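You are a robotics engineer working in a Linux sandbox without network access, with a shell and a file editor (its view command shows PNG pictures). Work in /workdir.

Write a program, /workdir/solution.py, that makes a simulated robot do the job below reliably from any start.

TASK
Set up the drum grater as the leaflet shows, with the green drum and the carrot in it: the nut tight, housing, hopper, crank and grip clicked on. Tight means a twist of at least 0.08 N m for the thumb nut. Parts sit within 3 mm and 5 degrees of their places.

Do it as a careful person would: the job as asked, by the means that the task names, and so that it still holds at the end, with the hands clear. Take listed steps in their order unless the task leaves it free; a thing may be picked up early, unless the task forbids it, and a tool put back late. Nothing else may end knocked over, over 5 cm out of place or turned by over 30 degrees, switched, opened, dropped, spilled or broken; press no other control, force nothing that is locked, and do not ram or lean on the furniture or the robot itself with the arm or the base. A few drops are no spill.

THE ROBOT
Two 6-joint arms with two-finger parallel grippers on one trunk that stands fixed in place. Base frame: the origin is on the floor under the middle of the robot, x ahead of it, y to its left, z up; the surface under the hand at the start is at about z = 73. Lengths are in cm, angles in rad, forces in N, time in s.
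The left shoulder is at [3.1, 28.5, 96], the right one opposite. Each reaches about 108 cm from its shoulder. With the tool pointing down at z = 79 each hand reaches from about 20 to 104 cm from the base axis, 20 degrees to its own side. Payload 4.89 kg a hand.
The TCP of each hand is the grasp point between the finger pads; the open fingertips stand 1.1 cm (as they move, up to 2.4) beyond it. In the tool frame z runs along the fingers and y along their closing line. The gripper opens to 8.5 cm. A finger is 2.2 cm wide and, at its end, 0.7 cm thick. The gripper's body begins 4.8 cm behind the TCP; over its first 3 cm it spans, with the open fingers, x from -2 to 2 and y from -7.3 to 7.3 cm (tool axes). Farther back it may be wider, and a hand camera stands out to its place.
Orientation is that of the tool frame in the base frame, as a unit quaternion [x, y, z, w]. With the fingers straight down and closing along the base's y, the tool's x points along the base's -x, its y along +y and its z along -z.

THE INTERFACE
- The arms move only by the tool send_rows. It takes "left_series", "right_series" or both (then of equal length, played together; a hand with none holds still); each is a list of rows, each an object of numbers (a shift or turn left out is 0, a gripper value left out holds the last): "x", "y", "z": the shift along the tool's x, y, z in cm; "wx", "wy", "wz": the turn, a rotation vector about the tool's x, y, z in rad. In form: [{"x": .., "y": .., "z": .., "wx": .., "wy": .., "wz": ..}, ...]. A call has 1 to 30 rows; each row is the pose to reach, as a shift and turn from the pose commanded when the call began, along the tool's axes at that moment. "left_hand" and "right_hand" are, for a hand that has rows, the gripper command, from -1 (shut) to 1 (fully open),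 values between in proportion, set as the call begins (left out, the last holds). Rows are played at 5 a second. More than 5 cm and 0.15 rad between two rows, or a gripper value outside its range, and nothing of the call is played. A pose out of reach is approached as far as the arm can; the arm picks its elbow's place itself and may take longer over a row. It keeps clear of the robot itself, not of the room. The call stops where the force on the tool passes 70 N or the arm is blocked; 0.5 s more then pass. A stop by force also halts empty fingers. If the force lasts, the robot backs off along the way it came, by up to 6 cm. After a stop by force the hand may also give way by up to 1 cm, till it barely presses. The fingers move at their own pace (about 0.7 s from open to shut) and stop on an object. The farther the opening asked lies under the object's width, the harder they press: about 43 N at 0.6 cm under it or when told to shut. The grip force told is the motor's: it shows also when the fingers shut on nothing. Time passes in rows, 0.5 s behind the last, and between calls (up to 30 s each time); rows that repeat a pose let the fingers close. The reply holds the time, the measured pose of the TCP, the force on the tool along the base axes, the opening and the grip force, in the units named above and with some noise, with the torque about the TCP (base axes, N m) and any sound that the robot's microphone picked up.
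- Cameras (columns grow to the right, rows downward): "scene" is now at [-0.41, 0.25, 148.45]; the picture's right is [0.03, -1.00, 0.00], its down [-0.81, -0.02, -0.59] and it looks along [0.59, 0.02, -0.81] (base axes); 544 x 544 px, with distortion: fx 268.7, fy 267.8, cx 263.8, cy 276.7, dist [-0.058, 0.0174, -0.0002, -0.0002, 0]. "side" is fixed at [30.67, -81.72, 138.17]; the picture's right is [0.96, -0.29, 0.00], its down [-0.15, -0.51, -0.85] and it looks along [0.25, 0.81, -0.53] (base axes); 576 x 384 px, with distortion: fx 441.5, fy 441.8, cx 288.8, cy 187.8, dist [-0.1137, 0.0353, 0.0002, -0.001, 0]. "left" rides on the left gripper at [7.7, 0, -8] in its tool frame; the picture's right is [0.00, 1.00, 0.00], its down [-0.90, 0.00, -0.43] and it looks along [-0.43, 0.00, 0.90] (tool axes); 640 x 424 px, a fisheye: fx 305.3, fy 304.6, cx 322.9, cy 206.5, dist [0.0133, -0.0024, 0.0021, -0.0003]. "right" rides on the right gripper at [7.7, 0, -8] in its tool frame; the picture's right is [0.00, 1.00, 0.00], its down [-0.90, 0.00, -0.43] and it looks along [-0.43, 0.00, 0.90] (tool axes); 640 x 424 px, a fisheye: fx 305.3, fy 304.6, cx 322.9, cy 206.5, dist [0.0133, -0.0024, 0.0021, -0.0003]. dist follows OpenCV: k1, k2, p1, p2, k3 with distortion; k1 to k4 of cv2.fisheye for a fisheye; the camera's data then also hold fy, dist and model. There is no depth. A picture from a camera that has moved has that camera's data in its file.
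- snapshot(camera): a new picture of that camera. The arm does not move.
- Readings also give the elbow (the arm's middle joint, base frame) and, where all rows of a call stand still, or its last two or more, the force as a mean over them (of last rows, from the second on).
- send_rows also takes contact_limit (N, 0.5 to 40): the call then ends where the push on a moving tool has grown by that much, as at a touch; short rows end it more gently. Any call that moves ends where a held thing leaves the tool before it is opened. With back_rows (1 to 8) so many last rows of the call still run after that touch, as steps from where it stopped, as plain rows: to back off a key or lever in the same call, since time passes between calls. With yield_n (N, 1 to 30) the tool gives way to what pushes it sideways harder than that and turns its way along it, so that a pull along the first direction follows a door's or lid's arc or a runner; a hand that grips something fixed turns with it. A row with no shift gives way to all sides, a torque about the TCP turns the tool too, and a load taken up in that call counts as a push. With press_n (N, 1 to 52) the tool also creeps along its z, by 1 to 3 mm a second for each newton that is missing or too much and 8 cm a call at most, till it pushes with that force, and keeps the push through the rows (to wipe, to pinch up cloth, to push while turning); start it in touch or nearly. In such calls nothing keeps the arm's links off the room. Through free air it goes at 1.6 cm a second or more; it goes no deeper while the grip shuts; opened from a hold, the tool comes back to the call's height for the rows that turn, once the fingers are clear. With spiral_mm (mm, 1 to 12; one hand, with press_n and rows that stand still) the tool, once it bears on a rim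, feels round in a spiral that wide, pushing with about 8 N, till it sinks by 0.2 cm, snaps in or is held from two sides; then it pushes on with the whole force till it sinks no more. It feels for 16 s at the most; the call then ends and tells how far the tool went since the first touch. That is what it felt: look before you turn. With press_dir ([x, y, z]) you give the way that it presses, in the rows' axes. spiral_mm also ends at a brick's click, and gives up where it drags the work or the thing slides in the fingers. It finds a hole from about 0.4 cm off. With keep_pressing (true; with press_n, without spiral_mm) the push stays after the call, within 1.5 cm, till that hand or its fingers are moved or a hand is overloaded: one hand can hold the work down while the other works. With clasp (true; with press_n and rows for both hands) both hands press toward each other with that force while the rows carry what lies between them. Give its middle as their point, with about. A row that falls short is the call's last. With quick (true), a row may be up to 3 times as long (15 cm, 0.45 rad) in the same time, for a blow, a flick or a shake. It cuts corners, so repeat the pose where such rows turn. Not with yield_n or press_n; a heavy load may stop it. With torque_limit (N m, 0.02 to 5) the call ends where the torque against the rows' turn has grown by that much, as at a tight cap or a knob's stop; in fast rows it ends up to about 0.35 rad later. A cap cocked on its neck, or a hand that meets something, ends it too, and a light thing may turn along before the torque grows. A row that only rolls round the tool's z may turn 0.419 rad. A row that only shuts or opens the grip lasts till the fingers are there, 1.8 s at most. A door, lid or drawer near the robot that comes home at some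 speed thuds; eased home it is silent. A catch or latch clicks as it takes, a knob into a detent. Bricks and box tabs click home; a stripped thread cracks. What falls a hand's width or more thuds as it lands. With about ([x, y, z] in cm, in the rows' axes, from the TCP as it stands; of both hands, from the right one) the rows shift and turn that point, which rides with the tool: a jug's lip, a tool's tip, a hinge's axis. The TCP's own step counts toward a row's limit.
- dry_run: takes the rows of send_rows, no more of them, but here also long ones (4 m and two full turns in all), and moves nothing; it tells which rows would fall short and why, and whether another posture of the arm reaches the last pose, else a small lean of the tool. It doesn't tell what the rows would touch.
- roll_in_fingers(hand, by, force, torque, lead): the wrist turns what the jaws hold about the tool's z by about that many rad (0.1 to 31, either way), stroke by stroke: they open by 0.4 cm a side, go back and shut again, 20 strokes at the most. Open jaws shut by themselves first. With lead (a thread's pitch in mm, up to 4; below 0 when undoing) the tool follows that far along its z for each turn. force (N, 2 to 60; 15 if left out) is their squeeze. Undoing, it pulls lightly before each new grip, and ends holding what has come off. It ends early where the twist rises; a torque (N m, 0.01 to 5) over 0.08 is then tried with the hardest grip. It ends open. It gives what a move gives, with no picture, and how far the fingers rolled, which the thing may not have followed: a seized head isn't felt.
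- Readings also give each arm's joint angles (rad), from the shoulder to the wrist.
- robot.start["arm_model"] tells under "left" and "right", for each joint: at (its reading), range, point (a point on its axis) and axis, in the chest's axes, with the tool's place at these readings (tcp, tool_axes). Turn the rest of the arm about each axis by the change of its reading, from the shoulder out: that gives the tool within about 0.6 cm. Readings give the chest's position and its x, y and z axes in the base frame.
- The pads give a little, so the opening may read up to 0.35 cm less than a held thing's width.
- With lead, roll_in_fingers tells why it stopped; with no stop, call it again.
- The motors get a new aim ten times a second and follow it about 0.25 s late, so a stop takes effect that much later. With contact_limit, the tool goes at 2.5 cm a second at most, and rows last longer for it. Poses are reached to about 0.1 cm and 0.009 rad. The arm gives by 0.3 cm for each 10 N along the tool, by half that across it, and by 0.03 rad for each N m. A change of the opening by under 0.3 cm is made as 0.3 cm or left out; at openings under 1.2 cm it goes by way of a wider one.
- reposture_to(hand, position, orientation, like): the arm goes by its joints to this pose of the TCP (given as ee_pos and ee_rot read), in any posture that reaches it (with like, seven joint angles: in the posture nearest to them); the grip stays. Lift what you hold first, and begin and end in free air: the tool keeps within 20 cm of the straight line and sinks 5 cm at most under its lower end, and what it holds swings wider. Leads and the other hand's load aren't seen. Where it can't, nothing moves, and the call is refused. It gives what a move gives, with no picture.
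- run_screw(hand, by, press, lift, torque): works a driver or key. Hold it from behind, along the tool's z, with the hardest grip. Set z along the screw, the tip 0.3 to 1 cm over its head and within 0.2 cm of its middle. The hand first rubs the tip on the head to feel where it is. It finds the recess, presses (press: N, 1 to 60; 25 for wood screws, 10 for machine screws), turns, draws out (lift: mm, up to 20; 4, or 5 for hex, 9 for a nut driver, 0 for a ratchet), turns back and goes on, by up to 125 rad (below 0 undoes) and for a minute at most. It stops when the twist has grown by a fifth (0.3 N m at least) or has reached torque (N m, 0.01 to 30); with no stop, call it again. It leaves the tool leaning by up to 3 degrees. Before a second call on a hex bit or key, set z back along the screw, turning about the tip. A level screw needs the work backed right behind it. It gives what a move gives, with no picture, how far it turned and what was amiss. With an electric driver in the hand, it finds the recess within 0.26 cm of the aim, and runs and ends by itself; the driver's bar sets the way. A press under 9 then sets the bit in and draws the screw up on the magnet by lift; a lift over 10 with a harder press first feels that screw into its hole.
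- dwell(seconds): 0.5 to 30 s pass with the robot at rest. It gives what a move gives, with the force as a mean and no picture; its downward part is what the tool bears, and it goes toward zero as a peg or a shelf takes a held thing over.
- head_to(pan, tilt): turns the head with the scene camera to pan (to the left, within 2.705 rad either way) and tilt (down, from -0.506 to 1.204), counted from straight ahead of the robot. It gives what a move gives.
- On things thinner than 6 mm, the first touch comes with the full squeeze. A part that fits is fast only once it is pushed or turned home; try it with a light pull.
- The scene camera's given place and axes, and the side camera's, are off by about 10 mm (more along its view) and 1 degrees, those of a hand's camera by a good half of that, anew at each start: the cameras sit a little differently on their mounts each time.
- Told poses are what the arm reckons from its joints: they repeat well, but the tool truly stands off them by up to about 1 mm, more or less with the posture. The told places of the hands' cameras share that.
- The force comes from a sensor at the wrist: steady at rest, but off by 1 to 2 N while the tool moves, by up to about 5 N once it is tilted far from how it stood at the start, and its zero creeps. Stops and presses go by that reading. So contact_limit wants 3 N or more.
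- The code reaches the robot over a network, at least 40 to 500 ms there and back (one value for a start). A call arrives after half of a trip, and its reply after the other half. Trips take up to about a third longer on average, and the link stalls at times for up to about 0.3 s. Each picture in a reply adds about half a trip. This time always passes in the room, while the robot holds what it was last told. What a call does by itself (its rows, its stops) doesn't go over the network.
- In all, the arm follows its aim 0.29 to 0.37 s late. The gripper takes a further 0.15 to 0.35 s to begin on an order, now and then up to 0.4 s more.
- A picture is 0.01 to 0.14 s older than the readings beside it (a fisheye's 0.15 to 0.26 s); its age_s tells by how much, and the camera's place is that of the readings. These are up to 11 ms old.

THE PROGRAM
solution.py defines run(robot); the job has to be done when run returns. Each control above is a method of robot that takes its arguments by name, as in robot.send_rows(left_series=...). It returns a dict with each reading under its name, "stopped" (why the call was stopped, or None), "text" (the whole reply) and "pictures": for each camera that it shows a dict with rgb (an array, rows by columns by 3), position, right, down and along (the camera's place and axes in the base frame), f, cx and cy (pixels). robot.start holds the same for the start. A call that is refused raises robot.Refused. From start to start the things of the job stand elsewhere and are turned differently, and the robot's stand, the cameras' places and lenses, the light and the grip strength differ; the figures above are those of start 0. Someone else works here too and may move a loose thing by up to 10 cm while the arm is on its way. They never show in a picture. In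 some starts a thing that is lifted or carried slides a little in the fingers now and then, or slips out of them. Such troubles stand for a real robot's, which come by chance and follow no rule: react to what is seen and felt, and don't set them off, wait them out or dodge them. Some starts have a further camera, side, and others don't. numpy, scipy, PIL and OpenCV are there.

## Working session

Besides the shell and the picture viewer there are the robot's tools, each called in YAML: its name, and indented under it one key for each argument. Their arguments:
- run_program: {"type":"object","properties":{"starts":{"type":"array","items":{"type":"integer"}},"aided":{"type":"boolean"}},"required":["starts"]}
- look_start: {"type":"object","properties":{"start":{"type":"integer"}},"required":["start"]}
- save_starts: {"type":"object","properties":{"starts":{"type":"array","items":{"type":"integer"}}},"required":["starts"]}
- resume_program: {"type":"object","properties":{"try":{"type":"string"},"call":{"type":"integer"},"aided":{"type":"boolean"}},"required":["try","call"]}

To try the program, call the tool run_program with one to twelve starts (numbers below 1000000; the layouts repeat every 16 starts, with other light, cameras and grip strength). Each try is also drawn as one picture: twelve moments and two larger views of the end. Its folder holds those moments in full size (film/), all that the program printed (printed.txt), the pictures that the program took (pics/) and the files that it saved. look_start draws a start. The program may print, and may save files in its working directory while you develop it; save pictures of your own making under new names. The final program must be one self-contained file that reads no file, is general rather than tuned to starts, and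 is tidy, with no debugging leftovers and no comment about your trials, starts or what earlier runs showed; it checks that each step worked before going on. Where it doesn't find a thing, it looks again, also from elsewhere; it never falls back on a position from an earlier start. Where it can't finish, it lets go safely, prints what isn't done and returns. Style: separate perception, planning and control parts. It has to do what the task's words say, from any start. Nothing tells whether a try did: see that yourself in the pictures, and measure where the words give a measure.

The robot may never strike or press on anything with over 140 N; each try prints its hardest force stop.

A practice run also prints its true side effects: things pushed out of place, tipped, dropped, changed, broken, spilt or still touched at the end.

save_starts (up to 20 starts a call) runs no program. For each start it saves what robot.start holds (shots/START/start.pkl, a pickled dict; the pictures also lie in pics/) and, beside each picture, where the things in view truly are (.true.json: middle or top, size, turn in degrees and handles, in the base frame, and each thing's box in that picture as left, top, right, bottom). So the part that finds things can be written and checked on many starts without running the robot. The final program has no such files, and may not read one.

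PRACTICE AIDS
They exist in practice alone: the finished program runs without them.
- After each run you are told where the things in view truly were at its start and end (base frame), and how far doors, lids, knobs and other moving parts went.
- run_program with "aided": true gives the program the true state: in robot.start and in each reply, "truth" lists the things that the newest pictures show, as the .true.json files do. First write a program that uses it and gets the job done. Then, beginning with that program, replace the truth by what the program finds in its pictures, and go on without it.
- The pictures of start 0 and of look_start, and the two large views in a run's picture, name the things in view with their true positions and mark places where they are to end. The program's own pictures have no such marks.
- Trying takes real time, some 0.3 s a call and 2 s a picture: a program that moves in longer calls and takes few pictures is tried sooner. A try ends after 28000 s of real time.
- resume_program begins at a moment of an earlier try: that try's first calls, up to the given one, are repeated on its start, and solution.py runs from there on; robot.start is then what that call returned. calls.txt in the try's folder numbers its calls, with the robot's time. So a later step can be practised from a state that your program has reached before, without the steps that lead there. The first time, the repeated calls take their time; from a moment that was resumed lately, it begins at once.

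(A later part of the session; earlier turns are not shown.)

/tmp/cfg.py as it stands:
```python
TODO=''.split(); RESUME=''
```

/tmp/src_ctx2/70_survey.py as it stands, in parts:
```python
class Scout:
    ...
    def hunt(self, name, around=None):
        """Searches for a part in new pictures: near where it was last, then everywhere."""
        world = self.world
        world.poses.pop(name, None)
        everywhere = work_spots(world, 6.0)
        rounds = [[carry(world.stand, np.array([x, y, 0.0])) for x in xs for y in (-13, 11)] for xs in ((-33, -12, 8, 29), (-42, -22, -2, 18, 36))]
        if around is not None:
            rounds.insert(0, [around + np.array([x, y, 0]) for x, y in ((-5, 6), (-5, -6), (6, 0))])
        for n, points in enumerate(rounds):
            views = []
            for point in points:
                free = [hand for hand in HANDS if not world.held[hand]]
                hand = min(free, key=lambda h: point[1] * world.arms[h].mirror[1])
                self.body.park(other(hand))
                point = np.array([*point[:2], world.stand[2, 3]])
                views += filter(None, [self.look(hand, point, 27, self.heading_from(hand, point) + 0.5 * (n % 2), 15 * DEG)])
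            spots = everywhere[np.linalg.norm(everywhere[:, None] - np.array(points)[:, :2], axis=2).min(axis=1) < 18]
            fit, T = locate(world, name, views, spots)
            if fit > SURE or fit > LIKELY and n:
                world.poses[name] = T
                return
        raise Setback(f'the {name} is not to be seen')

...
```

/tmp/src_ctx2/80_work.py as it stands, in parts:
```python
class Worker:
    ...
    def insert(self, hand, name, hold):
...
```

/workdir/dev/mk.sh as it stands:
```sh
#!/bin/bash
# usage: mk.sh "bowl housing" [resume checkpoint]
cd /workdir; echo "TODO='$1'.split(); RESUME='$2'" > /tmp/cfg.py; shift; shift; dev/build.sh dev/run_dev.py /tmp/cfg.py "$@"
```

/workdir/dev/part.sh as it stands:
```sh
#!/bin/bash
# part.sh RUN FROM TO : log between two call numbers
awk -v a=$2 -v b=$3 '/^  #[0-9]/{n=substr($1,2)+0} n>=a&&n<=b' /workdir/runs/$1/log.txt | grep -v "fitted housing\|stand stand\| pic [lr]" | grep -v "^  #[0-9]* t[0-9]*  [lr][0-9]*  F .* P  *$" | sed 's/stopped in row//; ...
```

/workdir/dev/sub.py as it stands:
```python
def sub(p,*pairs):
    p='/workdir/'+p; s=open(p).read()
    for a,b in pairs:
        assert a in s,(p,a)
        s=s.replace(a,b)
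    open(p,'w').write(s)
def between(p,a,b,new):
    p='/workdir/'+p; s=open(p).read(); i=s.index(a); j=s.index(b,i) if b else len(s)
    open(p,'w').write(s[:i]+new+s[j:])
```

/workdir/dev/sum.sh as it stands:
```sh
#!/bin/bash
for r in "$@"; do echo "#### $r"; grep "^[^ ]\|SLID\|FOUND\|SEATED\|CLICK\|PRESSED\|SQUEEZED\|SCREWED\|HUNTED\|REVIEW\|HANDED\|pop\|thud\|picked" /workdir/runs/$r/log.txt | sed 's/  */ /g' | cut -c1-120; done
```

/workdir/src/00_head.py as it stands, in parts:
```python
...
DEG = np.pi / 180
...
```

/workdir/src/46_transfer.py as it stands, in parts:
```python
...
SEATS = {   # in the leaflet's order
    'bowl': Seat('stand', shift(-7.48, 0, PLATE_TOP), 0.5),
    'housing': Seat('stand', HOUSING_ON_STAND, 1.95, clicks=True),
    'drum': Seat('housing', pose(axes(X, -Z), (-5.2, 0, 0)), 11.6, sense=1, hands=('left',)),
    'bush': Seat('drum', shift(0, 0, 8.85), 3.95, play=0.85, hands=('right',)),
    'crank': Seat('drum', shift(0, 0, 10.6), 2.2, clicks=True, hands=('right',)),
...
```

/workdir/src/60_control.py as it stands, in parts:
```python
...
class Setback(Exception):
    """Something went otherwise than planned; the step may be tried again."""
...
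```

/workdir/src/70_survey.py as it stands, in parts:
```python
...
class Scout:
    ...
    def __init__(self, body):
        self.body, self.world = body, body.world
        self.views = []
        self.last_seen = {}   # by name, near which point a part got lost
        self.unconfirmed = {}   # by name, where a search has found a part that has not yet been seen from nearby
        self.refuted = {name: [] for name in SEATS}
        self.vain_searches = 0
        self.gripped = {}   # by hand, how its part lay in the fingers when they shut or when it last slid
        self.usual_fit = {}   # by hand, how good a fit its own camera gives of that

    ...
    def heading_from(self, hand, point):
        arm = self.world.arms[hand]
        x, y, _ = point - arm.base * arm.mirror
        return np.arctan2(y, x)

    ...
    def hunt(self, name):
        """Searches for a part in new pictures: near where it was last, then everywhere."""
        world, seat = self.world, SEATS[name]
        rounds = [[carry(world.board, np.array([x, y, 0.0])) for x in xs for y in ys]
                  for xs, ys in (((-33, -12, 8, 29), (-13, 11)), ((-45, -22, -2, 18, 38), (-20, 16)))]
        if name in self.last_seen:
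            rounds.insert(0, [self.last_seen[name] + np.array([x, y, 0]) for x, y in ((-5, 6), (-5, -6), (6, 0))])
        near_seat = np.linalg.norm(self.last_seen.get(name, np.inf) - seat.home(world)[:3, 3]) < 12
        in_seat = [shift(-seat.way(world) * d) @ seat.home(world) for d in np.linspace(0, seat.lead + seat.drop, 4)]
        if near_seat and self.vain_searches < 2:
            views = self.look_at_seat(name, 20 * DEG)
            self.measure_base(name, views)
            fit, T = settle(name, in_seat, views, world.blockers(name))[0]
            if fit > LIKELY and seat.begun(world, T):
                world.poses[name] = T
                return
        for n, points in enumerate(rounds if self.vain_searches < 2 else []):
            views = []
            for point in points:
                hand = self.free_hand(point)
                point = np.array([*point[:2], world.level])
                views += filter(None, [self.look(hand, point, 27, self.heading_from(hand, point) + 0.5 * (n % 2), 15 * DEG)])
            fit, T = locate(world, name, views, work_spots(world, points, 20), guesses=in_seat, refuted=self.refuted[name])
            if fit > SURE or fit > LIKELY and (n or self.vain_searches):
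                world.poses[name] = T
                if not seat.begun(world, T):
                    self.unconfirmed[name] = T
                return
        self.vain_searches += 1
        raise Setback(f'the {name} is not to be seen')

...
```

```bash
cd /workdir; cat > /tmp/e3.py <<'E'
import sys; sys.path.insert(0,'dev')
import sub as S_
S_.sub('src/70_survey.py',
("        self.vain_searches = 0\n","        self.vain_searches = dict.fromkeys(SEATS, 0)\n"),
("        world, seat = self.world, SEATS[name]\n        rounds =","""        world, seat, vain = self.world, SEATS[name], self.vain_searches[name]
        if vain > 2:
            raise Setback(f'the {name} is lost')
        rounds ="""),
("if near_seat and self.vain_searches < 2:","if near_seat:"),
("enumerate(rounds if self.vain_searches < 2 else [])","enumerate(rounds)"),
("self.heading_from(hand, point) + 0.5 * (n % 2), 15 * DEG)])","""heading, (15 + 10 * vain) * DEG)])"""),
("""                point = np.array([*point[:2], world.level])
""","""                point = np.array([*point[:2], world.level])
                heading = self.heading_from(hand, point) + 0.5 * (n % 2) - 0.5 * vain
"""),
("(n or self.vain_searches)","(n or vain)"),
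("        self.vain_searches += 1\n","        self.vain_searches[name], self.refuted[name] = vain + 1, []\n"))
E
python3 /tmp/e3.py; sed -n '/def hunt/,/def free_hand/p' src/70_survey.py; dev/mk.sh ""
```

```text
    def hunt(self, name):
        """Searches for a part in new pictures: near where it was last, then everywhere."""
        world, seat, vain = self.world, SEATS[name], self.vain_searches[name]
        if vain > 2:
            raise Setback(f'the {name} is lost')
        rounds = [[carry(world.board, np.array([x, y, 0.0])) for x in xs for y in ys]
                  for xs, ys in (((-33, -12, 8, 29), (-13, 11)), ((-45, -22, -2, 18, 38), (-20, 16)))]
        if name in self.last_seen:
            rounds.insert(0, [self.last_seen[name] + np.array([x, y, 0]) for x, y in ((-5, 6), (-5, -6), (6, 0))])
        near_seat = np.linalg.norm(self.last_seen.get(name, np.inf) - seat.home(world)[:3, 3]) < 12
        in_seat = [shift(-seat.way(world) * d) @ seat.home(world) for d in np.linspace(0, seat.lead + seat.drop, 4)]
        if near_seat:
            views = self.look_at_seat(name, 20 * DEG)
            self.measure_base(name, views)
            fit, T = settle(name, in_seat, views, world.blockers(name))[0]
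            if fit > LIKELY and seat.begun(world, T):
                world.poses[name] = T
                return
        for n, points in enumerate(rounds):
            views = []
            for point in points:
                hand = self.free_hand(point)
                point = np.array([*point[:2], world.level])
                heading = self.heading_from(hand, point) + 0.5 * (n % 2) - 0.5 * vain
                views += filter(None, [self.look(hand, point, 27, heading, (15 + 10 * vain) * DEG)])
            fit, T = locate(world, name, views, work_spots(world, points, 20), guesses=in_seat, refuted=self.refuted[name])
            if fit > SURE or fit > LIKELY and (n or vain):
                world.poses[name] = T
                if not seat.begun(world, T):
                    self.unconfirmed[name] = T
                return
        self.vain_searches[name], self.refuted[name] = vain + 1, []
        raise Setback(f'the {name} is not to be seen')

    def free_hand(self, point):
```

run_program:
  starts: [27,28]

```text
start 27: the program ran to its end; ended at 891 s after 438 calls; force stops 0; side effects: none; picture: runs/024_start27/film.png
truly, at the start (base frame, cm): catch bowl middle [81.4, 32.6, 76.2], turned -134.0 degrees; green grating drum middle [69.9, 29.6, 78.2], turned 118.0 degrees; white bush middle [56.6, -7.6, 75.0], turned 94.0 degrees; carrot piece middle [95.0, -2.7, 74.4], turned 88.0 degrees; wooden pusher middle [72.1, 17.4, 78.4], turned -45.0 degrees; grater housing middle [90.8, -8.9, 76.8], turned 119.0 degrees; grater crank middle [71.9, -28.1, 76.4], turned -90.0 degrees; thumb nut middle [64.9, -33.1, 75.1], turned 143.0 degrees; black crank grip middle [64.8, -27.1, 75.3], turned 71.0 degrees; grater hopper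 middle [87.6, -27.8, 76.0], turned -174.0 degrees; yellow grating drum middle [60.4, 29.6, 78.2], turned 169.0 degrees; grey parts board middle [71.9, 3.0, 74.9], turned -90.0 degrees; grater stand middle [76.4, 2.5, 78.6], turned -90.0 degrees; grater leaflet middle [105.6, 26.7, 86.3], turned -93.0 degrees
truly, at the end (base frame, cm): catch bowl middle [76.4, 5.5, 77.8], turned -146.0 degrees; green grating drum middle [76.4, -2.7, 86.3], turned -180.0 degrees; white bush middle [76.4, -6.1, 86.3], turned 0.0 degrees; carrot piece middle [76.3, -1.4, 90.7], turned 123.0 degrees; wooden pusher middle [76.3, -1.6, 96.7], turned -89.0 degrees; grater housing middle [76.4, -1.8, 88.0], turned -90.0 degrees; grater crank middle [76.4, -8.4, 83.2], turned 3.0 degrees; thumb nut middle [76.4, -9.1, 86.3], turned 0.0 degrees; black crank grip middle [76.4, -9.5, 79.9], turned 0.0 degrees; grater hopper middle [76.4, -1.6, 95.3], turned -180.0 degrees; yellow grating drum middle [60.4, 29.6, 78.2], turned 171.0 degrees; dish brush middle [15.0, -64.8, 93.0], turned 180.0 degrees
real 1381 cpu 87

start 28: the program ran to its end; ended at 823 s after 396 calls; force stops 0; side effects: none; picture: runs/024_start28/film.png
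truly, at the start (base frame, cm): catch bowl middle [46.1, -3.0, 76.2], turned -80.0 degrees; green grating drum middle [59.9, 29.6, 78.2], turned 109.0 degrees; white bush middle [61.2, -36.2, 75.0], turned -142.0 degrees; carrot piece middle [72.8, 30.8, 76.0], turned -114.0 degrees; wooden pusher middle [84.4, 39.9, 74.6], turned 7.0 degrees; grater housing middle [70.4, -20.2, 77.0], turned 174.0 degrees; grater crank middle [61.9, -28.1, 76.4], turned -90.0 degrees; thumb nut middle [55.2, -16.0, 75.1], turned 103.0 degrees; black crank grip middle [74.1, -36.1, 75.3], turned -27.0 degrees; grater hopper middle [77.9, -5.8, 76.0], turned 123.0 degrees; grater stand middle [66.4, 2.5, 78.6], turned -90.0 degrees; grey parts board middle [61.9, 3.0, 74.9], turned -90.0 degrees; yellow grating drum middle [50.4, 29.6, 78.2], turned 167.0 degrees; stock pot lid middle [95.4, -50.0, 94.4], turned -78.0 degrees; stock pot middle [95.4, -50.0, 82.6], turned -78.0 degrees
truly, at the end (base frame, cm): catch bowl middle [66.4, 5.5, 77.8], turned -103.0 degrees; green grating drum middle [66.4, -2.7, 86.3], turned -128.0 degrees; white bush middle [66.4, -6.1, 86.3], turned 179.0 degrees; carrot piece middle [66.3, -1.6, 90.7], turned -149.0 degrees; wooden pusher middle [66.3, -1.6, 96.7], turned 91.0 degrees; grater housing middle [66.4, -1.8, 88.0], turned -90.0 degrees; grater crank middle [66.4, -8.3, 83.2], turned -1.0 degrees; thumb nut middle [66.3, -9.1, 86.3], turned -1.0 degrees; black crank grip middle [66.4, -9.5, 79.9], turned -1.0 degrees; grater hopper middle [66.4, -1.5, 95.3], turned 90.0 degrees; yellow grating drum middle [50.4, 29.6, 78.2], turned 169.0 degrees
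real 1252 cpu 69
```

```bash
cd /workdir; dev/sum.sh 024_start27 024_start28 | cut -c1-220 | head -220
```

```text
#### 024_start27
== bowl after call 37 real 82 cpu 27
 picked bowl left tilt 0 w 0.400 open 2.600
 SEATED bowl True [-0.02 0.09 0.23]
== housing after call 62 real 138 cpu 28
 picked housing right tilt 30 w 3.660 open 5.860
 HANDED OVER by right True
 CLICK housing True grip force 40.700 0.000
 SEATED housing True [0.05 0.07 0.19]
== drum after call 105 real 239 cpu 33
 picked drum left tilt 0 w 5.760 open 7.960
 SEATED drum True [0.13 0.07 0.48]
== bush after call 132 real 309 cpu 37
 picked bush right tilt 0 w 3.180 open 5.380
 SEATED bush True [0.26 0.1 1.39]
== crank after call 159 real 416 cpu 42
 picked crank right tilt 30 w 1.960 open 4.160
crank: stopped in row 4 (right hand): the held thing left the tool; the commanded pose is now the measured one
 HUNTED crank [17.075 -5.573 1.169] [-0.194 -0.255 -0.947]
 picked crank right tilt 15 w 1.960 open 4.160
 CLICK crank True grip force 41.600 42.400
 SEATED crank True [0. 0.1 0.24]
== nut after call 233 real 652 cpu 50
 picked nut right tilt 0 w 2.840 open 5.040
 SCREWED True short 0.064
 SEATED nut True [0.06 0.1 0.66]
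== grip after call 301 real 1009 cpu 53
 picked grip right tilt 60 w 2.140 open 4.340
 SQUEEZED True
 SEATED grip True [-0.02 0.07 0.52]
== hopper after call 343 real 1144 cpu 57
 picked hopper right tilt 15 w 5.800 open 8.000
 CLICK hopper True grip force 0.000 41.600
 SEATED hopper True [0.03 0.02 0.14]
== carrot after call 371 real 1199 cpu 59
 picked carrot right tilt 105 w 2.860 open 5.060
 HANDED OVER by right True
 SEATED carrot True [-0.12 0.16 2.54]
== pusher after call 411 real 1318 cpu 80
 picked pusher right tilt 15 w 3.180 open 5.380
 SEATED pusher True [-0.08 0.07 0.13]
The grater is set up.
== end after call 438 real 1378 cpu 83
#### 024_start28
== bowl after call 36 real 81 cpu 25
 picked bowl right tilt 0 w 0.400 open 2.600
 SEATED bowl True [-0.01 0.07 0.17]
== housing after call 61 real 134 cpu 26
 picked housing right tilt 105 w 3.960 open 6.160
 HANDED OVER by right True
 CLICK housing True grip force 29.500 0.000
 SEATED housing True [-0.02 0.02 0.28]
== drum after call 105 real 231 cpu 31
 picked drum left tilt 0 w 5.760 open 7.960
 SEATED drum True [0.12 0.03 0.43]
== bush after call 132 real 299 cpu 35
 picked bush right tilt 0 w 3.180 open 5.380
 SEATED bush True [0.16 0.01 2.15]
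== crank after call 159 real 412 cpu 40
 picked crank right tilt 30 w 1.960 open 4.160
 CLICK crank True grip force 29.500 29.600
 SEATED crank True [-0.03 0.04 0.48]
== nut after call 199 real 590 cpu 43
 picked nut right tilt 0 w 2.840 open 5.040
 SCREWED True short -0.144
 SEATED nut True [-0.02 0.04 0.62]
== grip after call 262 real 901 cpu 46
 picked grip right tilt 60 w 2.140 open 4.340
 SQUEEZED True
 SEATED grip True [-0.01 0.1 0.7 ]
== hopper after call 302 real 1035 cpu 50
 picked hopper right tilt 0 w 5.800 open 8.000
 CLICK hopper True grip force 0.100 30.200
 SEATED hopper True [0.05 0.03 0.17]
== carrot after call 329 real 1089 cpu 53
 picked carrot left tilt 0 w 2.860 open 5.060
 SEATED carrot True [-0.27 0.15 2.13]
== pusher after call 357 real 1159 cpu 61
 picked pusher left tilt 90 w 3.180 open 5.380
 HANDED OVER by left True
 SEATED pusher True [-0.06 0.05 0.22]
The grater is set up.
== end after call 396 real 1248 cpu 66
```

```bash
cd /workdir; wc -l src/*.py solution.py; ls runs | tail -20
```

```text
    81 src/00_head.py
   146 src/10_solid.py
   131 src/12_parts.py
   172 src/20_view.py
   221 src/24_fit.py
    73 src/40_kin.py
   305 src/42_world.py
    90 src/44_grasp.py
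   341 src/46_transfer.py
   151 src/50_find.py
   181 src/60_control.py
   318 src/70_survey.py
   525 src/80_work.py
    81 src/90_job.py
  2935 solution.py
  5751 total
014_start18
015_start19
015_start21
016_start22
016_start37
017_start38
017_start53
018_start53
019_start16
019_start54
020_start23
020_start32
021_start24
021_start69
022_start29
022_start85
023_start10
023_start9
024_start27
024_start28
```

```bash
cd /workdir; dev/part.sh 024_start27 159 233 200 | head -150
```

```text
 fitted drum im46 q 0.34 moved [ 0.02 -0.03 0.04] [-0.1 -0.3 0.1] at [-5.67 -0.01 12.23]
 seated bush im47 q 0.82 moved [ 0.26 0.02 -0.07] [0. 0.6 0.8] at [ 3.44 0.05 12.17]
 SEATED bush True [0.26 0.1 1.39]
== crank after call 159 real 416 cpu 42
 examine crank im49 q 0.68 moved [ 0.03 -0.04 0.03] [1.7 0.4 0.1] at [23.02 -4.56 0.82]
 #164 t335 r8 right_hand=-0.02 F [2.2 0.7 1.4] M [-0.06 0.34 -0.06] gap 4.150 P [20.02 -4.3 7.82] LF [-0. -0.7 0. ] [ 0.02 0.06 -0.02] 
 confirm crank im51 q 0.83 moved [-0.01 -0.01 0.01] [-0. -0. -0.] at [23.01 -4.57 0.83]
 #167 t339 r9 cl=8 F [2.4 0.6 1.6] M [-0.07 0.38 -0.04] gap 4.150 P [22.61 -4.52 3.52] LF [-1. 0. -0.2] [-0.03 0.05 -0. ] 
 #168 t341 r2 right_hand=-1.0 F [2.3 0.6 1.7] M [-0.07 0.39 -0.04] gap 1.960 P [22.61 -4.51 3.51] LF [-1.1 -0.3 -0.2] [ 0.01 0.01 -0. ] 
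 #169 t343 r9 cl=7 F [1.9 0.7 0.7] M [-0.06 0.28 -0.05] gap 1.960 P [22.61 -4.5 7.51] LF [-1. -0.5 -0. ] [ 0.04 0.03 -0. ] 
 held crank im52 q 0.83 moved [ 0. -0.03 0.01] [-0. -0.1 0. ] at [23.01 -4.52 4.83]
 picked crank right tilt 30 w 1.960 open 4.160
 #171 t345 l3 press_n=2.8 F [-3. -1.3 0.3] M [0.05 0.08 0.03] gap 5.640 P [-5.9 0.09 12.7 ] LF [-3. -1.3 0.3] [0.05 0.08 0.03] 
 #172 t347 r18 F [1.1 0.6 1.1] M [-0.05 0.18 -0.02] gap 0.000 P 4 (right): the held thing left the tool 
crank: 4 (right): the held thing left the tool; the commanded pose is now the measured one
 #173 t348 l2 left_hand=0.76 F [-0.3 -0.1 0.5] M [ 0.01 -0.04 -0.02] gap 7.560 P [-5.91 0.09 12.7 ] 
 #176 t353 r2 right_hand=-0.3 F [1.2 0.5 1.1] M [-0.04 0.2 -0.02] gap 3.000 P [21.43 -5.32 11.09] 
 #181 t364 r4 F [-0.2 -0.1 0.9] M [ 0.01 -0.02 0.02] gap 3.000 P [ 30.72 -11.38 16.91] 
 #183 t366 r4 F [ 0.5 -0.2 0.6] M [ 0.02 0.07 -0. ] gap 3.000 P [24.73 -0.3 16.88] 
 HUNTED crank [17.075 -5.573 1.169] [-0.194 -0.255 -0.947]
 examine crank im53 q 0.64 moved [ 0.5 -0.14 2.17] [128.5 102.5 -16.4] at [17.04 -5.58 0.04]
 #189 t378 r10 right_hand=-0.02 F [1.2 1.2 0.4] M [-0.19 0.19 -0.01] gap 4.200 P [16.05 -6.36 7.81] 
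 confirm crank im55 q 0.83 moved [ 0.01 -0.02 0.02] [-0. -0. -0.] at [17.05 -5.6 0.06]
 #192 t382 r9 cl=8 F [0.5 1.2 0.6] M [-0.18 0.09 -0. ] gap 4.200 P [17.14 -5.53 3.06] 
 #193 t384 r2 right_hand=-1.0 F [0.7 1. 0.7] M [-0.15 0.11 -0. ] gap 1.960 P [17.15 -5.54 3.06] 
 #194 t386 r9 cl=7 F [0.8 1. 0.1] M [-0.16 0.13 -0. ] gap 1.960 P [17.16 -5.56 6.99] 
 held crank im56 q 0.74 moved [-0.02 0.01 -0.01] [-0.2 0.2 0.2] at [17.03 -5.63 3.99]
 picked crank right tilt 15 w 1.960 open 4.160
 fitted drum im57 q 0.31 moved [ 0.02 0. -0.03] [-0.3 -0.1 -0.1] at [-5.67 0. 12.18]
 #200 t400 l19 left_hand=0.73 F [-0.3 -0.2 0.3] M [ 0.02 -0.05 -0.02] gap 7.560 P [-6.06 0.1 17.79] 
 #202 t403 l10 cl=8 F [ 0.2 -0.1 0.9] M [ 0. 0.02 -0. ] gap 7.560 P [-5.93 0.01 12.84] 
 #203 t407 l10 yield_n=2 left_hand=-1.0 F [0.2 0.1 0.8] M [-0.02 0.04 0.01] gap 5.640 P [-5.93 0.01 12.84] 
 #204 t408 l3 press_n=2.8 F [-5.5 -0.8 1.2] M [-0.02 -0.02 -0.05] gap 5.640 P [-5.93 0.02 12.85] LF [-5.5 -0.8 1.2] [-0.02 -0.02 -0.05] 
 held crank im58 q 0.56 moved [-0.03 -0.03 -0.12] [-0.1 -0.3 0.1] at [12.05 -0.01 12.08]
 fitted drum im59 q 0.00 moved [0. 0. 0.] [0. 0. 0.] at [-5.62 -0.03 12.2 ]
 held crank im60 q 0.56 moved [ 0.01 -0.02 0.03] [-0.1 0.1 0. ] at [ 9.15 -0.04 12.24]
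 fitted drum im61 q 0.00 moved [0. 0. 0.] [0. 0. 0.] at [-5.62 -0.03 12.2 ]
 #211 t417 r3 cl=5 F [-1.6 0.6 -1.7] M [-0.19 0.23 0.13] gap 1.960 P [10.23 -0.02 12.13] LF [-5.4 -0.6 0.8] [ 0.01 0.12 -0.14] 
 #212 t422 r22 cl=5 F [-0.6 0.4 -1.9] M [-0.18 0.21 0.09] gap 1.960 P [ 8.04 0. 12.12] LF [-0.9 -0.1 1. ] [0.01 0.01 0.01] 22 (right): TOUCH 
 advanced crank short 0.030
 slid in crank True short 0.030
 #213 t424 r4 F [ 1.2 0.4 -1.9] M [-0.18 0.14 0.07] gap 1.960 P [ 8.03 0.01 12.12] LF [-2.4 -0.4 1. ] [ 0.03 0.12 -0.02] 
 #214 t425 r4 F [ 4.5 0.3 -2.1] M [-0.18 0.23 0.08] gap 1.960 P [ 8.01 0.03 12.12] LF [-6. -0.8 1.5] [-0.04 0. -0.04] 
 #215 t427 r4 F [ 6.3 -0.6 -0.6] M [-0.18 0.25 0.08] gap 1.960 P [ 7.97 0.07 12.1 ] LF [-8.5 -1.4 1.6] [-0.01 0.05 -0.07] 
 #216 t428 r4 F [ 9.7 -0.4 -1.6] M [-0.17 0.24 0.14] gap 1.960 P [ 7.85 0.09 12.12] LF [-10.9 0.4 -0.2] [0.04 0.12 0.06] 
 #217 t430 r4 F [12.5 0.3 -0.9] M [-0.17 0.29 0.1 ] gap 1.960 P [ 7.88 0.06 12.09] LF [-14. -1.3 1.4] [ 0.08 0.01 -0.08] 
 #218 t431 r4 F [14.3 -0.6 -1. ] M [-0.16 0.3 0.12] gap 1.960 P [ 7.86 0.09 12.11] LF [-16. -1. 0.8] [ 0.03 -0. -0.14] 
 #219 t433 r4 F [16. 0.6 -2.3] M [-0.16 0.24 0.09] gap 1.960 P [ 7.82 0.06 12.1 ] LF [-17.3 -0.9 0.5] [ 0.05 0.11 -0.1 ] 
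 #220 t434 r4 F [19.1 0.6 -0.6] M [-0.16 0.2 0.08] gap 1.960 P [ 7.8 0.06 12.08] LF [-20.7 -0.9 0.8] [-0.02 0.21 -0.11] 
 #221 t436 r4 F [22.2 -2.6 -1.8] M [-0.17 0.14 0.15] gap 1.960 P [ 7.79 0.11 12.09] LF [-21.4 -1.3 0.8] [ 0.02 0.16 -0.07] 
 #222 t437 r4 F [24.4 -2.2 0.8] M [-0.17 0.14 0.12] gap 1.960 P [ 7.77 0.07 12.11] LF [-21. -1.2 0.3] [ 0.03 0.24 -0.07] {'heard': 'snap'}
 #223 t439 r4 F [15.7 0.4 -1.9] M [-0.17 0.03 0.06] gap 1.960 P [ 7.83 0.02 12.13] LF [-17.6 -0.1 -0.3] [ 0. 0.28 -0.01] 
 #224 t440 r4 F [12.4 -0.3 -2.4] M [-0.17 -0.03 0.1 ] gap 1.960 P [ 7.84 0.04 12.12] LF [-14.8 -0.1 0.4] [0.02 0.25 0.04] 
 #225 t442 r4 F [ 6.7 -0.2 -1.5] M [-0.22 0. 0.08] gap 1.960 P [ 7.84 0.01 12.13] LF [-12.6 -0.4 -0.7] [0.08 0.27 0.06] 
 #226 t443 r4 F [ 1.2 -0.6 -1.6] M [-0.16 -0.01 0.05] gap 1.960 P [ 7.85 0.01 12.16] LF [-7.3 1.2 -0. ] [0.04 0.13 0.05] 
 #227 t445 r4 F [-1.5 -0.6 -1.1] M [-0.17 0.13 0.09] gap 1.960 P [ 7.86 -0.01 12.15] LF [-4.4 1.1 -0.3] [0.05 0.07 0.01] 
 CLICK crank True grip force 41.600 42.400
 #228 t446 r2 right_hand=-0.16 F [-1.7 0.1 -1.3] M [-0.18 0.2 0.06] gap 3.550 P [ 7.85 -0.01 12.14] LF [-4.9 1. -0.2] [ 0.07 -0.02 -0.01] 
 fitted drum im62 q 0.12 moved [0. 0. 0.] [0. 0. 0.] at [-5.67 -0.02 12.24]
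 seated crank im63 q 0.68 moved [-0.05 -0.03 -0.04] [0.1 0. 0.3] at [ 4.93 -0.06 12.16]
 SEATED crank True [0. 0.1 0.24]
== nut after call 233 real 652 cpu 50
```

```bash
cd /workdir; cat src/00_head.py src/60_control.py src/90_job.py
```

```text
"""Sets up the drum grater as its leaflet shows.

Parts of the program:
  shapes      the forms of the parts and of the gripper
  perception  finds the parts in the cameras' pictures by their edges and colours
  planning    arm kinematics, clearances, grasps and paths
  control     moves, grasps and force-guided insertions
  job         the leaflet's steps, each checked before the next

Lengths are in cm, angles in rad, forces in N. A pose is a 4x4 matrix.
"""
import copy
import functools
import itertools
import re

import cv2
import numpy as np
from scipy.sparse.csgraph import dijkstra
from scipy.spatial import cKDTree
from scipy.spatial.transform import Rotation

X, Y, Z = np.eye(3)
DEG = np.pi / 180


def unit(v):
    v = np.asarray(v, float)
    return v / max(np.linalg.norm(v), 1e-12)


def pose(rotation=None, position=(0, 0, 0)):
    T = np.eye(4)
    if rotation is not None:
        T[:3, :3] = rotation
    T[:3, 3] = position
    return T


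def shift(x, y=None, z=None):
    return pose(None, x if y is None else (x, y, z))


def turn(vector, about=(0, 0, 0)):
    """The turn by a rotation vector about a point."""
    R = cv2.Rodrigues(np.asarray(vector, float))[0]
    return pose(R, np.asarray(about, float) - R @ about)


def inverse(T):
    return pose(T[:3, :3].T, -T[:3, :3].T @ T[:3, 3])


def carry(T, points):
    return points @ T[:3, :3].T + T[:3, 3]


def rotation_vector(T):
    return Rotation.from_matrix(T[:3, :3]).as_rotvec()


def axes(z, x):
    """The rotation with this z axis whose x axis lies nearest to x."""
    z = unit(z)
    x = unit(x - z * np.dot(x, z))
    return np.column_stack([x, np.cross(z, x), z])


def angle_between(a, b):
    return float(np.arccos(np.clip(np.dot(unit(a), unit(b)), -1, 1)))


def swing(a, b):
    """The rotation vector of the least turn that takes direction a to direction b."""
    return unit(np.cross(a, b)) * angle_between(a, b)


def apart(A, B):
    """The distance and the angle between two poses."""
    cosine = (np.sum(A[:3, :3] * B[:3, :3]) - 1) / 2
    return float(np.linalg.norm(A[:3, 3] - B[:3, 3])), float(np.arccos(np.clip(cosine, -1, 1)))


# ---------------------------------------------------------------- control

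class Setback(Exception):
    """Something went otherwise than planned; the step may be tried again."""


GIVE = 0.03   # how far in cm an arm gives for each newton


class Body:
    """Drives the arms and keeps the world's record of them up to date."""

    def __init__(self, robot, world):
        self.robot, self.world = robot, world
        self.mounts = {hand: Mount() for hand in HANDS}
        self.reading = dict(robot.start)
        self.zeros = {hand: np.zeros((2, 3)) for hand in HANDS}
        self.clicked = False   # whether a part was heard to click on since the last taring
        self.popped = False    # whether the housing's clip was heard to come undone since it was last pressed on
        self.undone = False    # whether it has stayed silent since, so that the next click may be its own
        self.note(robot.start)

    def listen(self, reply):
        for sound in re.findall('pop|snap', str(reply.get('heard'))):
            self.clicked = self.clicked or sound == 'snap' and not self.undone
            self.undone = sound == 'pop'
            self.popped = self.popped or self.undone
        return reply

    def note(self, reply):
        self.reading.update(self.listen(reply))
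        for hand in HANDS:
            self.world.joints[hand] = np.array(self.reading[hand + '_joint angles'])[[0, 1, 3, 4, 5, 6]]
            self.world.gaps[hand] = float(self.reading[hand + '_finger_gap'])
            self.world.tools[hand] = pose(Rotation.from_quat(self.reading[hand + '_ee_rot']).as_matrix(),
                                          self.reading[hand + '_ee_pos'])
        return reply

    def tool(self, hand):
        return self.world.tools[hand]

    def wrench(self, hand):
        """The force on a tool and the torque about its TCP, counted from the last taring."""
        return np.array([self.reading[hand + '_force'], self.reading[hand + '_wrist_torque']], float) - self.zeros[hand]

    def zero(self, hand):
        """Takes what a hand felt last for no load."""
        self.zeros[hand] += self.wrench(hand)

    def tare(self, hand):
        """Rests to learn what a hand feels without a load, and begins to listen anew."""
        self.rest(hand, 3)
        self.zero(hand)
        self.clicked = False

    def twist(self, hand, axis, point):
        """The torque in N m that a hand feels about an axis through a point."""
        force, torque = self.wrench(hand)
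        return float((torque + np.cross(self.tool(hand)[:3, 3] - point, force) / 100) @ axis)

    def play_together(self, series, **options):
        """Sends each hand's tool poses as rows; gives the reason if the robot stopped."""
        for first in range(0, max(map(len, series.values())), 30):
            for hand, poses in series.items():
                steps = inverse(self.tool(hand)) @ poses[first:first + 30]
                options[hand + '_series'] = [dict(zip(('x', 'y', 'z', 'wx', 'wy', 'wz'), map(float, [*T[:3, 3], *rotation_vector(T)])))
                                             for T in steps]
            try:
                reply = self.note(self.robot.send_rows(**options))
            except self.robot.Refused as refusal:
                raise Setback(f'a move was refused: {refusal}') from refusal
            if reply['stopped']:
                return reply['stopped']
        return None

    def play(self, hand, poses, opening=None, **options):
        if opening is not None:
            options[hand + '_hand'] = float(np.clip(2 * opening / WIDEST - 1, -1, 1))
        return self.play_together({hand: poses}, **options)

    def line(self, hand, goal, pace=3.0, about=(0, 0, 0), **options):
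        """Moves a point of the tool straight to where it is at the goal, by so many cm a row."""
        here = self.tool(hand)
        about = np.asarray(about, float)
        step = offset(here, goal, about)
        distance, angle = apart(here, goal)
        count = max(1, int(np.ceil(max(distance / pace, angle / min(0.13, 0.06 * pace)))))
        return self.play(hand, [shift(k * step[:3]) @ turn(k * step[3:], carry(here, about)) @ here
                                for k in np.minimum(1, np.arange(1, count + 2) / count)], **options)

    def back_off(self, hand, distance):
        """Draws an empty hand back along its fingers."""
        goal = self.tool(hand) @ shift(0, 0, -distance)
        if 'left the tool' in (self.line(hand, goal, 1.5) or ''):
            self.line(hand, goal, 1.5)

    def rest(self, hand, rows=1, opening=None, **options):
        """Stands still, for the fingers to move or for a steady force reading."""
        return self.play(hand, [self.tool(hand)] * rows, opening, **options)

    def travel(self, hand, goal, opening=None, margin=1.2):
        """Takes the tool, and what it holds, to a pose by a free path."""
        world, arm = self.world, self.world.arms[hand]
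        end = arm.solve(goal)[0]
        if np.isnan(end).any():
            raise Setback('out of reach')
        space, gap, load = Space(world, hand), max(world.gaps[hand], opening or 0), world.held[hand]
        path = plan_path(space, world.joints[hand], end, gap, load, margin)
        if path is None and space.clearance(world.joints[hand], gap, load)[0] < 0.6:
            self.line(hand, roomiest_way(space, self.tool(hand), world.gaps[hand], load), 0.5, contact_limit=6)
            path = plan_path(space, world.joints[hand], end, gap, load, margin)
        if path is None:
            world.balked.append((hand, goal))
            raise Setback('no free path')
        q = np.concatenate([joint_line(arm, a, b) for a, b in zip([world.joints[hand]] + path, path)] + [[end]])
        stopped = self.play(hand, arm.forward(q)[0], opening)
        if stopped:
            raise Setback(stopped)
        distance, angle = apart(self.tool(hand), goal)
        if distance > 0.25 or angle > 0.012:
            self.line(hand, goal)
            distance, angle = apart(self.tool(hand), goal)
        if distance > 1.0 or angle > 0.06:
            world.balked.append((hand, goal))
            raise Setback('the arm fell short')
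        self.zero(hand)

    def park(self, hand):
        """Takes an empty hand to its own side, out of the other's way."""
        if not self.world.busy(hand) and apart(self.tool(hand), PARKED[hand])[0] > 2:
            self.travel(hand, PARKED[hand])

    def pressing(self, hand, way, force):
        """The options of a call in which a hand keeps pushing along a direction, allowing for what it reads unloaded."""
        reading = float(np.clip(force - self.zeros[hand][0] @ way, 1, 52))
        return dict(press_n=reading, press_dir=[float(c) for c in way @ self.tool(hand)[:3, :3]])

    def eased(self, hand, way):
        """The tool's pose, shifted so that it gives way to the force across a direction."""
        force = self.wrench(hand)[0]
        return shift(np.clip(GIVE * (force - way * (force @ way)), -0.2, 0.2)) @ self.tool(hand)

    def press(self, hand, way, force, rows=5, **options):
        """Pushes along a direction with a set force."""
        return self.play(hand, [self.tool(hand)] * rows, **self.pressing(hand, way, force), **options)

    def touch(self, hand, way, distance):
        """Creeps along a direction until the tool meets something; tells whether it did."""
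        return bool(self.line(hand, shift(way * distance) @ self.tool(hand), 0.06, contact_limit=3.5))

    def load(self, forces):
        """Shifts the hands by as much as their arms give in coming to push with these forces; gives the least of their pushes."""
        series = {}
        for hand, force in forces.items():
            missing, along = force + self.wrench(hand)[0], self.tool(hand)[:3, 2]
            step = GIVE / 2 * (missing + along * (missing @ along))
            series[hand] = [shift(share * step) @ self.tool(hand) for share in (0.5, 1, 1, 1)]
        self.play_together(series)
        return min(-self.wrench(hand)[0] @ unit(force) for hand, force in forces.items())

    def clasp(self, way, force):
        """Pushes with the right hand along a way and with the left one against it; gives the lesser push."""
        return self.load({'left': -force * way, 'right': force * way})

    def is_fast(self, hand, way):
        """Tries with a light pull whether the held part stays where it was put along a way, and leaves it in touch."""
        fast = any(self.load({hand: -5 * way}) > 3 for _ in range(4))
        if not fast:
            self.touch(hand, way, 0.8)
        for _ in range(2):
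            self.load({hand: 0.5 * way})
        return fast

    def picture(self, hand):
        reply = self.listen(self.robot.snapshot(camera=hand))
        view = View(reply['pictures'][hand], self.mounts[hand], round(self.world.gaps[hand], 1))
        if self.world.board is not None:
            view.balance(board_points(self.world.board))
        return view


# ---------------------------------------------------------------- job

ATTEMPTS = 14


class Job:
    """Works through the leaflet."""

    def __init__(self, robot, world=None):
        self.world = world or World(robot.start)
        self.body = Body(robot, self.world)
        self.scout = Scout(self.body)
        self.handler = Handler(self.body, self.scout)
        self.fitter = Fitter(self.body, self.scout, self.handler)

    def prepare(self):
        self.scout.find_stand()
        self.scout.survey()
        self.scout.take_stock()

    def step(self, name):
        """Does one of the leaflet's steps, and sees that it leaves the housing clicked on."""
        setbacks = []
        while len(setbacks) < ATTEMPTS:
            try:
                if setbacks:
                    self.recover(name, afresh=setbacks.count(setbacks[-1]) % 2 == 0)
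                if name not in self.world.fitted:
                    self.secure_housing()
                    self.fitter.fit(name)
                return self.secure_housing()
            except Setback as setback:
                setbacks.append(str(setback))
                print(f'{name}: {setback}')
        raise Setback(f'the {name} could not be fitted')

    def secure_housing(self):
        if self.body.popped and 'housing' in self.world.fitted and not any(self.world.held.values()):
            self.fitter.refit_housing()

    def recover(self, name, afresh):
        """Sorts out what became of a part after a setback. To begin afresh, it is set down and the stand is looked at."""
        handler, hand = self.handler, self.world.holder(name)
        handler.release_drum()
        if hand and (not handler.look_over(hand) or afresh) and self.world.held[hand]:
            handler.put_aside(hand)
        if afresh:
            self.scout.check_stand()

    def finish(self):
        """Lets go of everything safely and takes the hands clear."""
        handler = self.handler
        for action in [functools.partial(self.empty, hand) for hand in HANDS] + [handler.release_drum] + [
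                functools.partial(self.body.park, hand) for hand in HANDS]:
            try:
                action()
            except Setback as setback:
                print(f'while clearing away: {setback}')

    def empty(self, hand):
        if self.world.held[hand] and not self.handler.has_lost(hand):
            try:
                self.handler.put_aside(hand)
            except Setback:
                self.handler.lower(hand)
        self.world.held[hand] = None


def run(robot):
    job = Job(robot)
    try:
        job.prepare()
        for name in SEATS:
            job.step(name)
    except Setback as setback:
        print(f'Stopped: {setback}.')
    job.finish()
    missing = [name for name in SEATS if name not in job.world.fitted]
    print('Not done: ' + ', '.join(missing) + '.' if missing else 'The grater is set up.')
```

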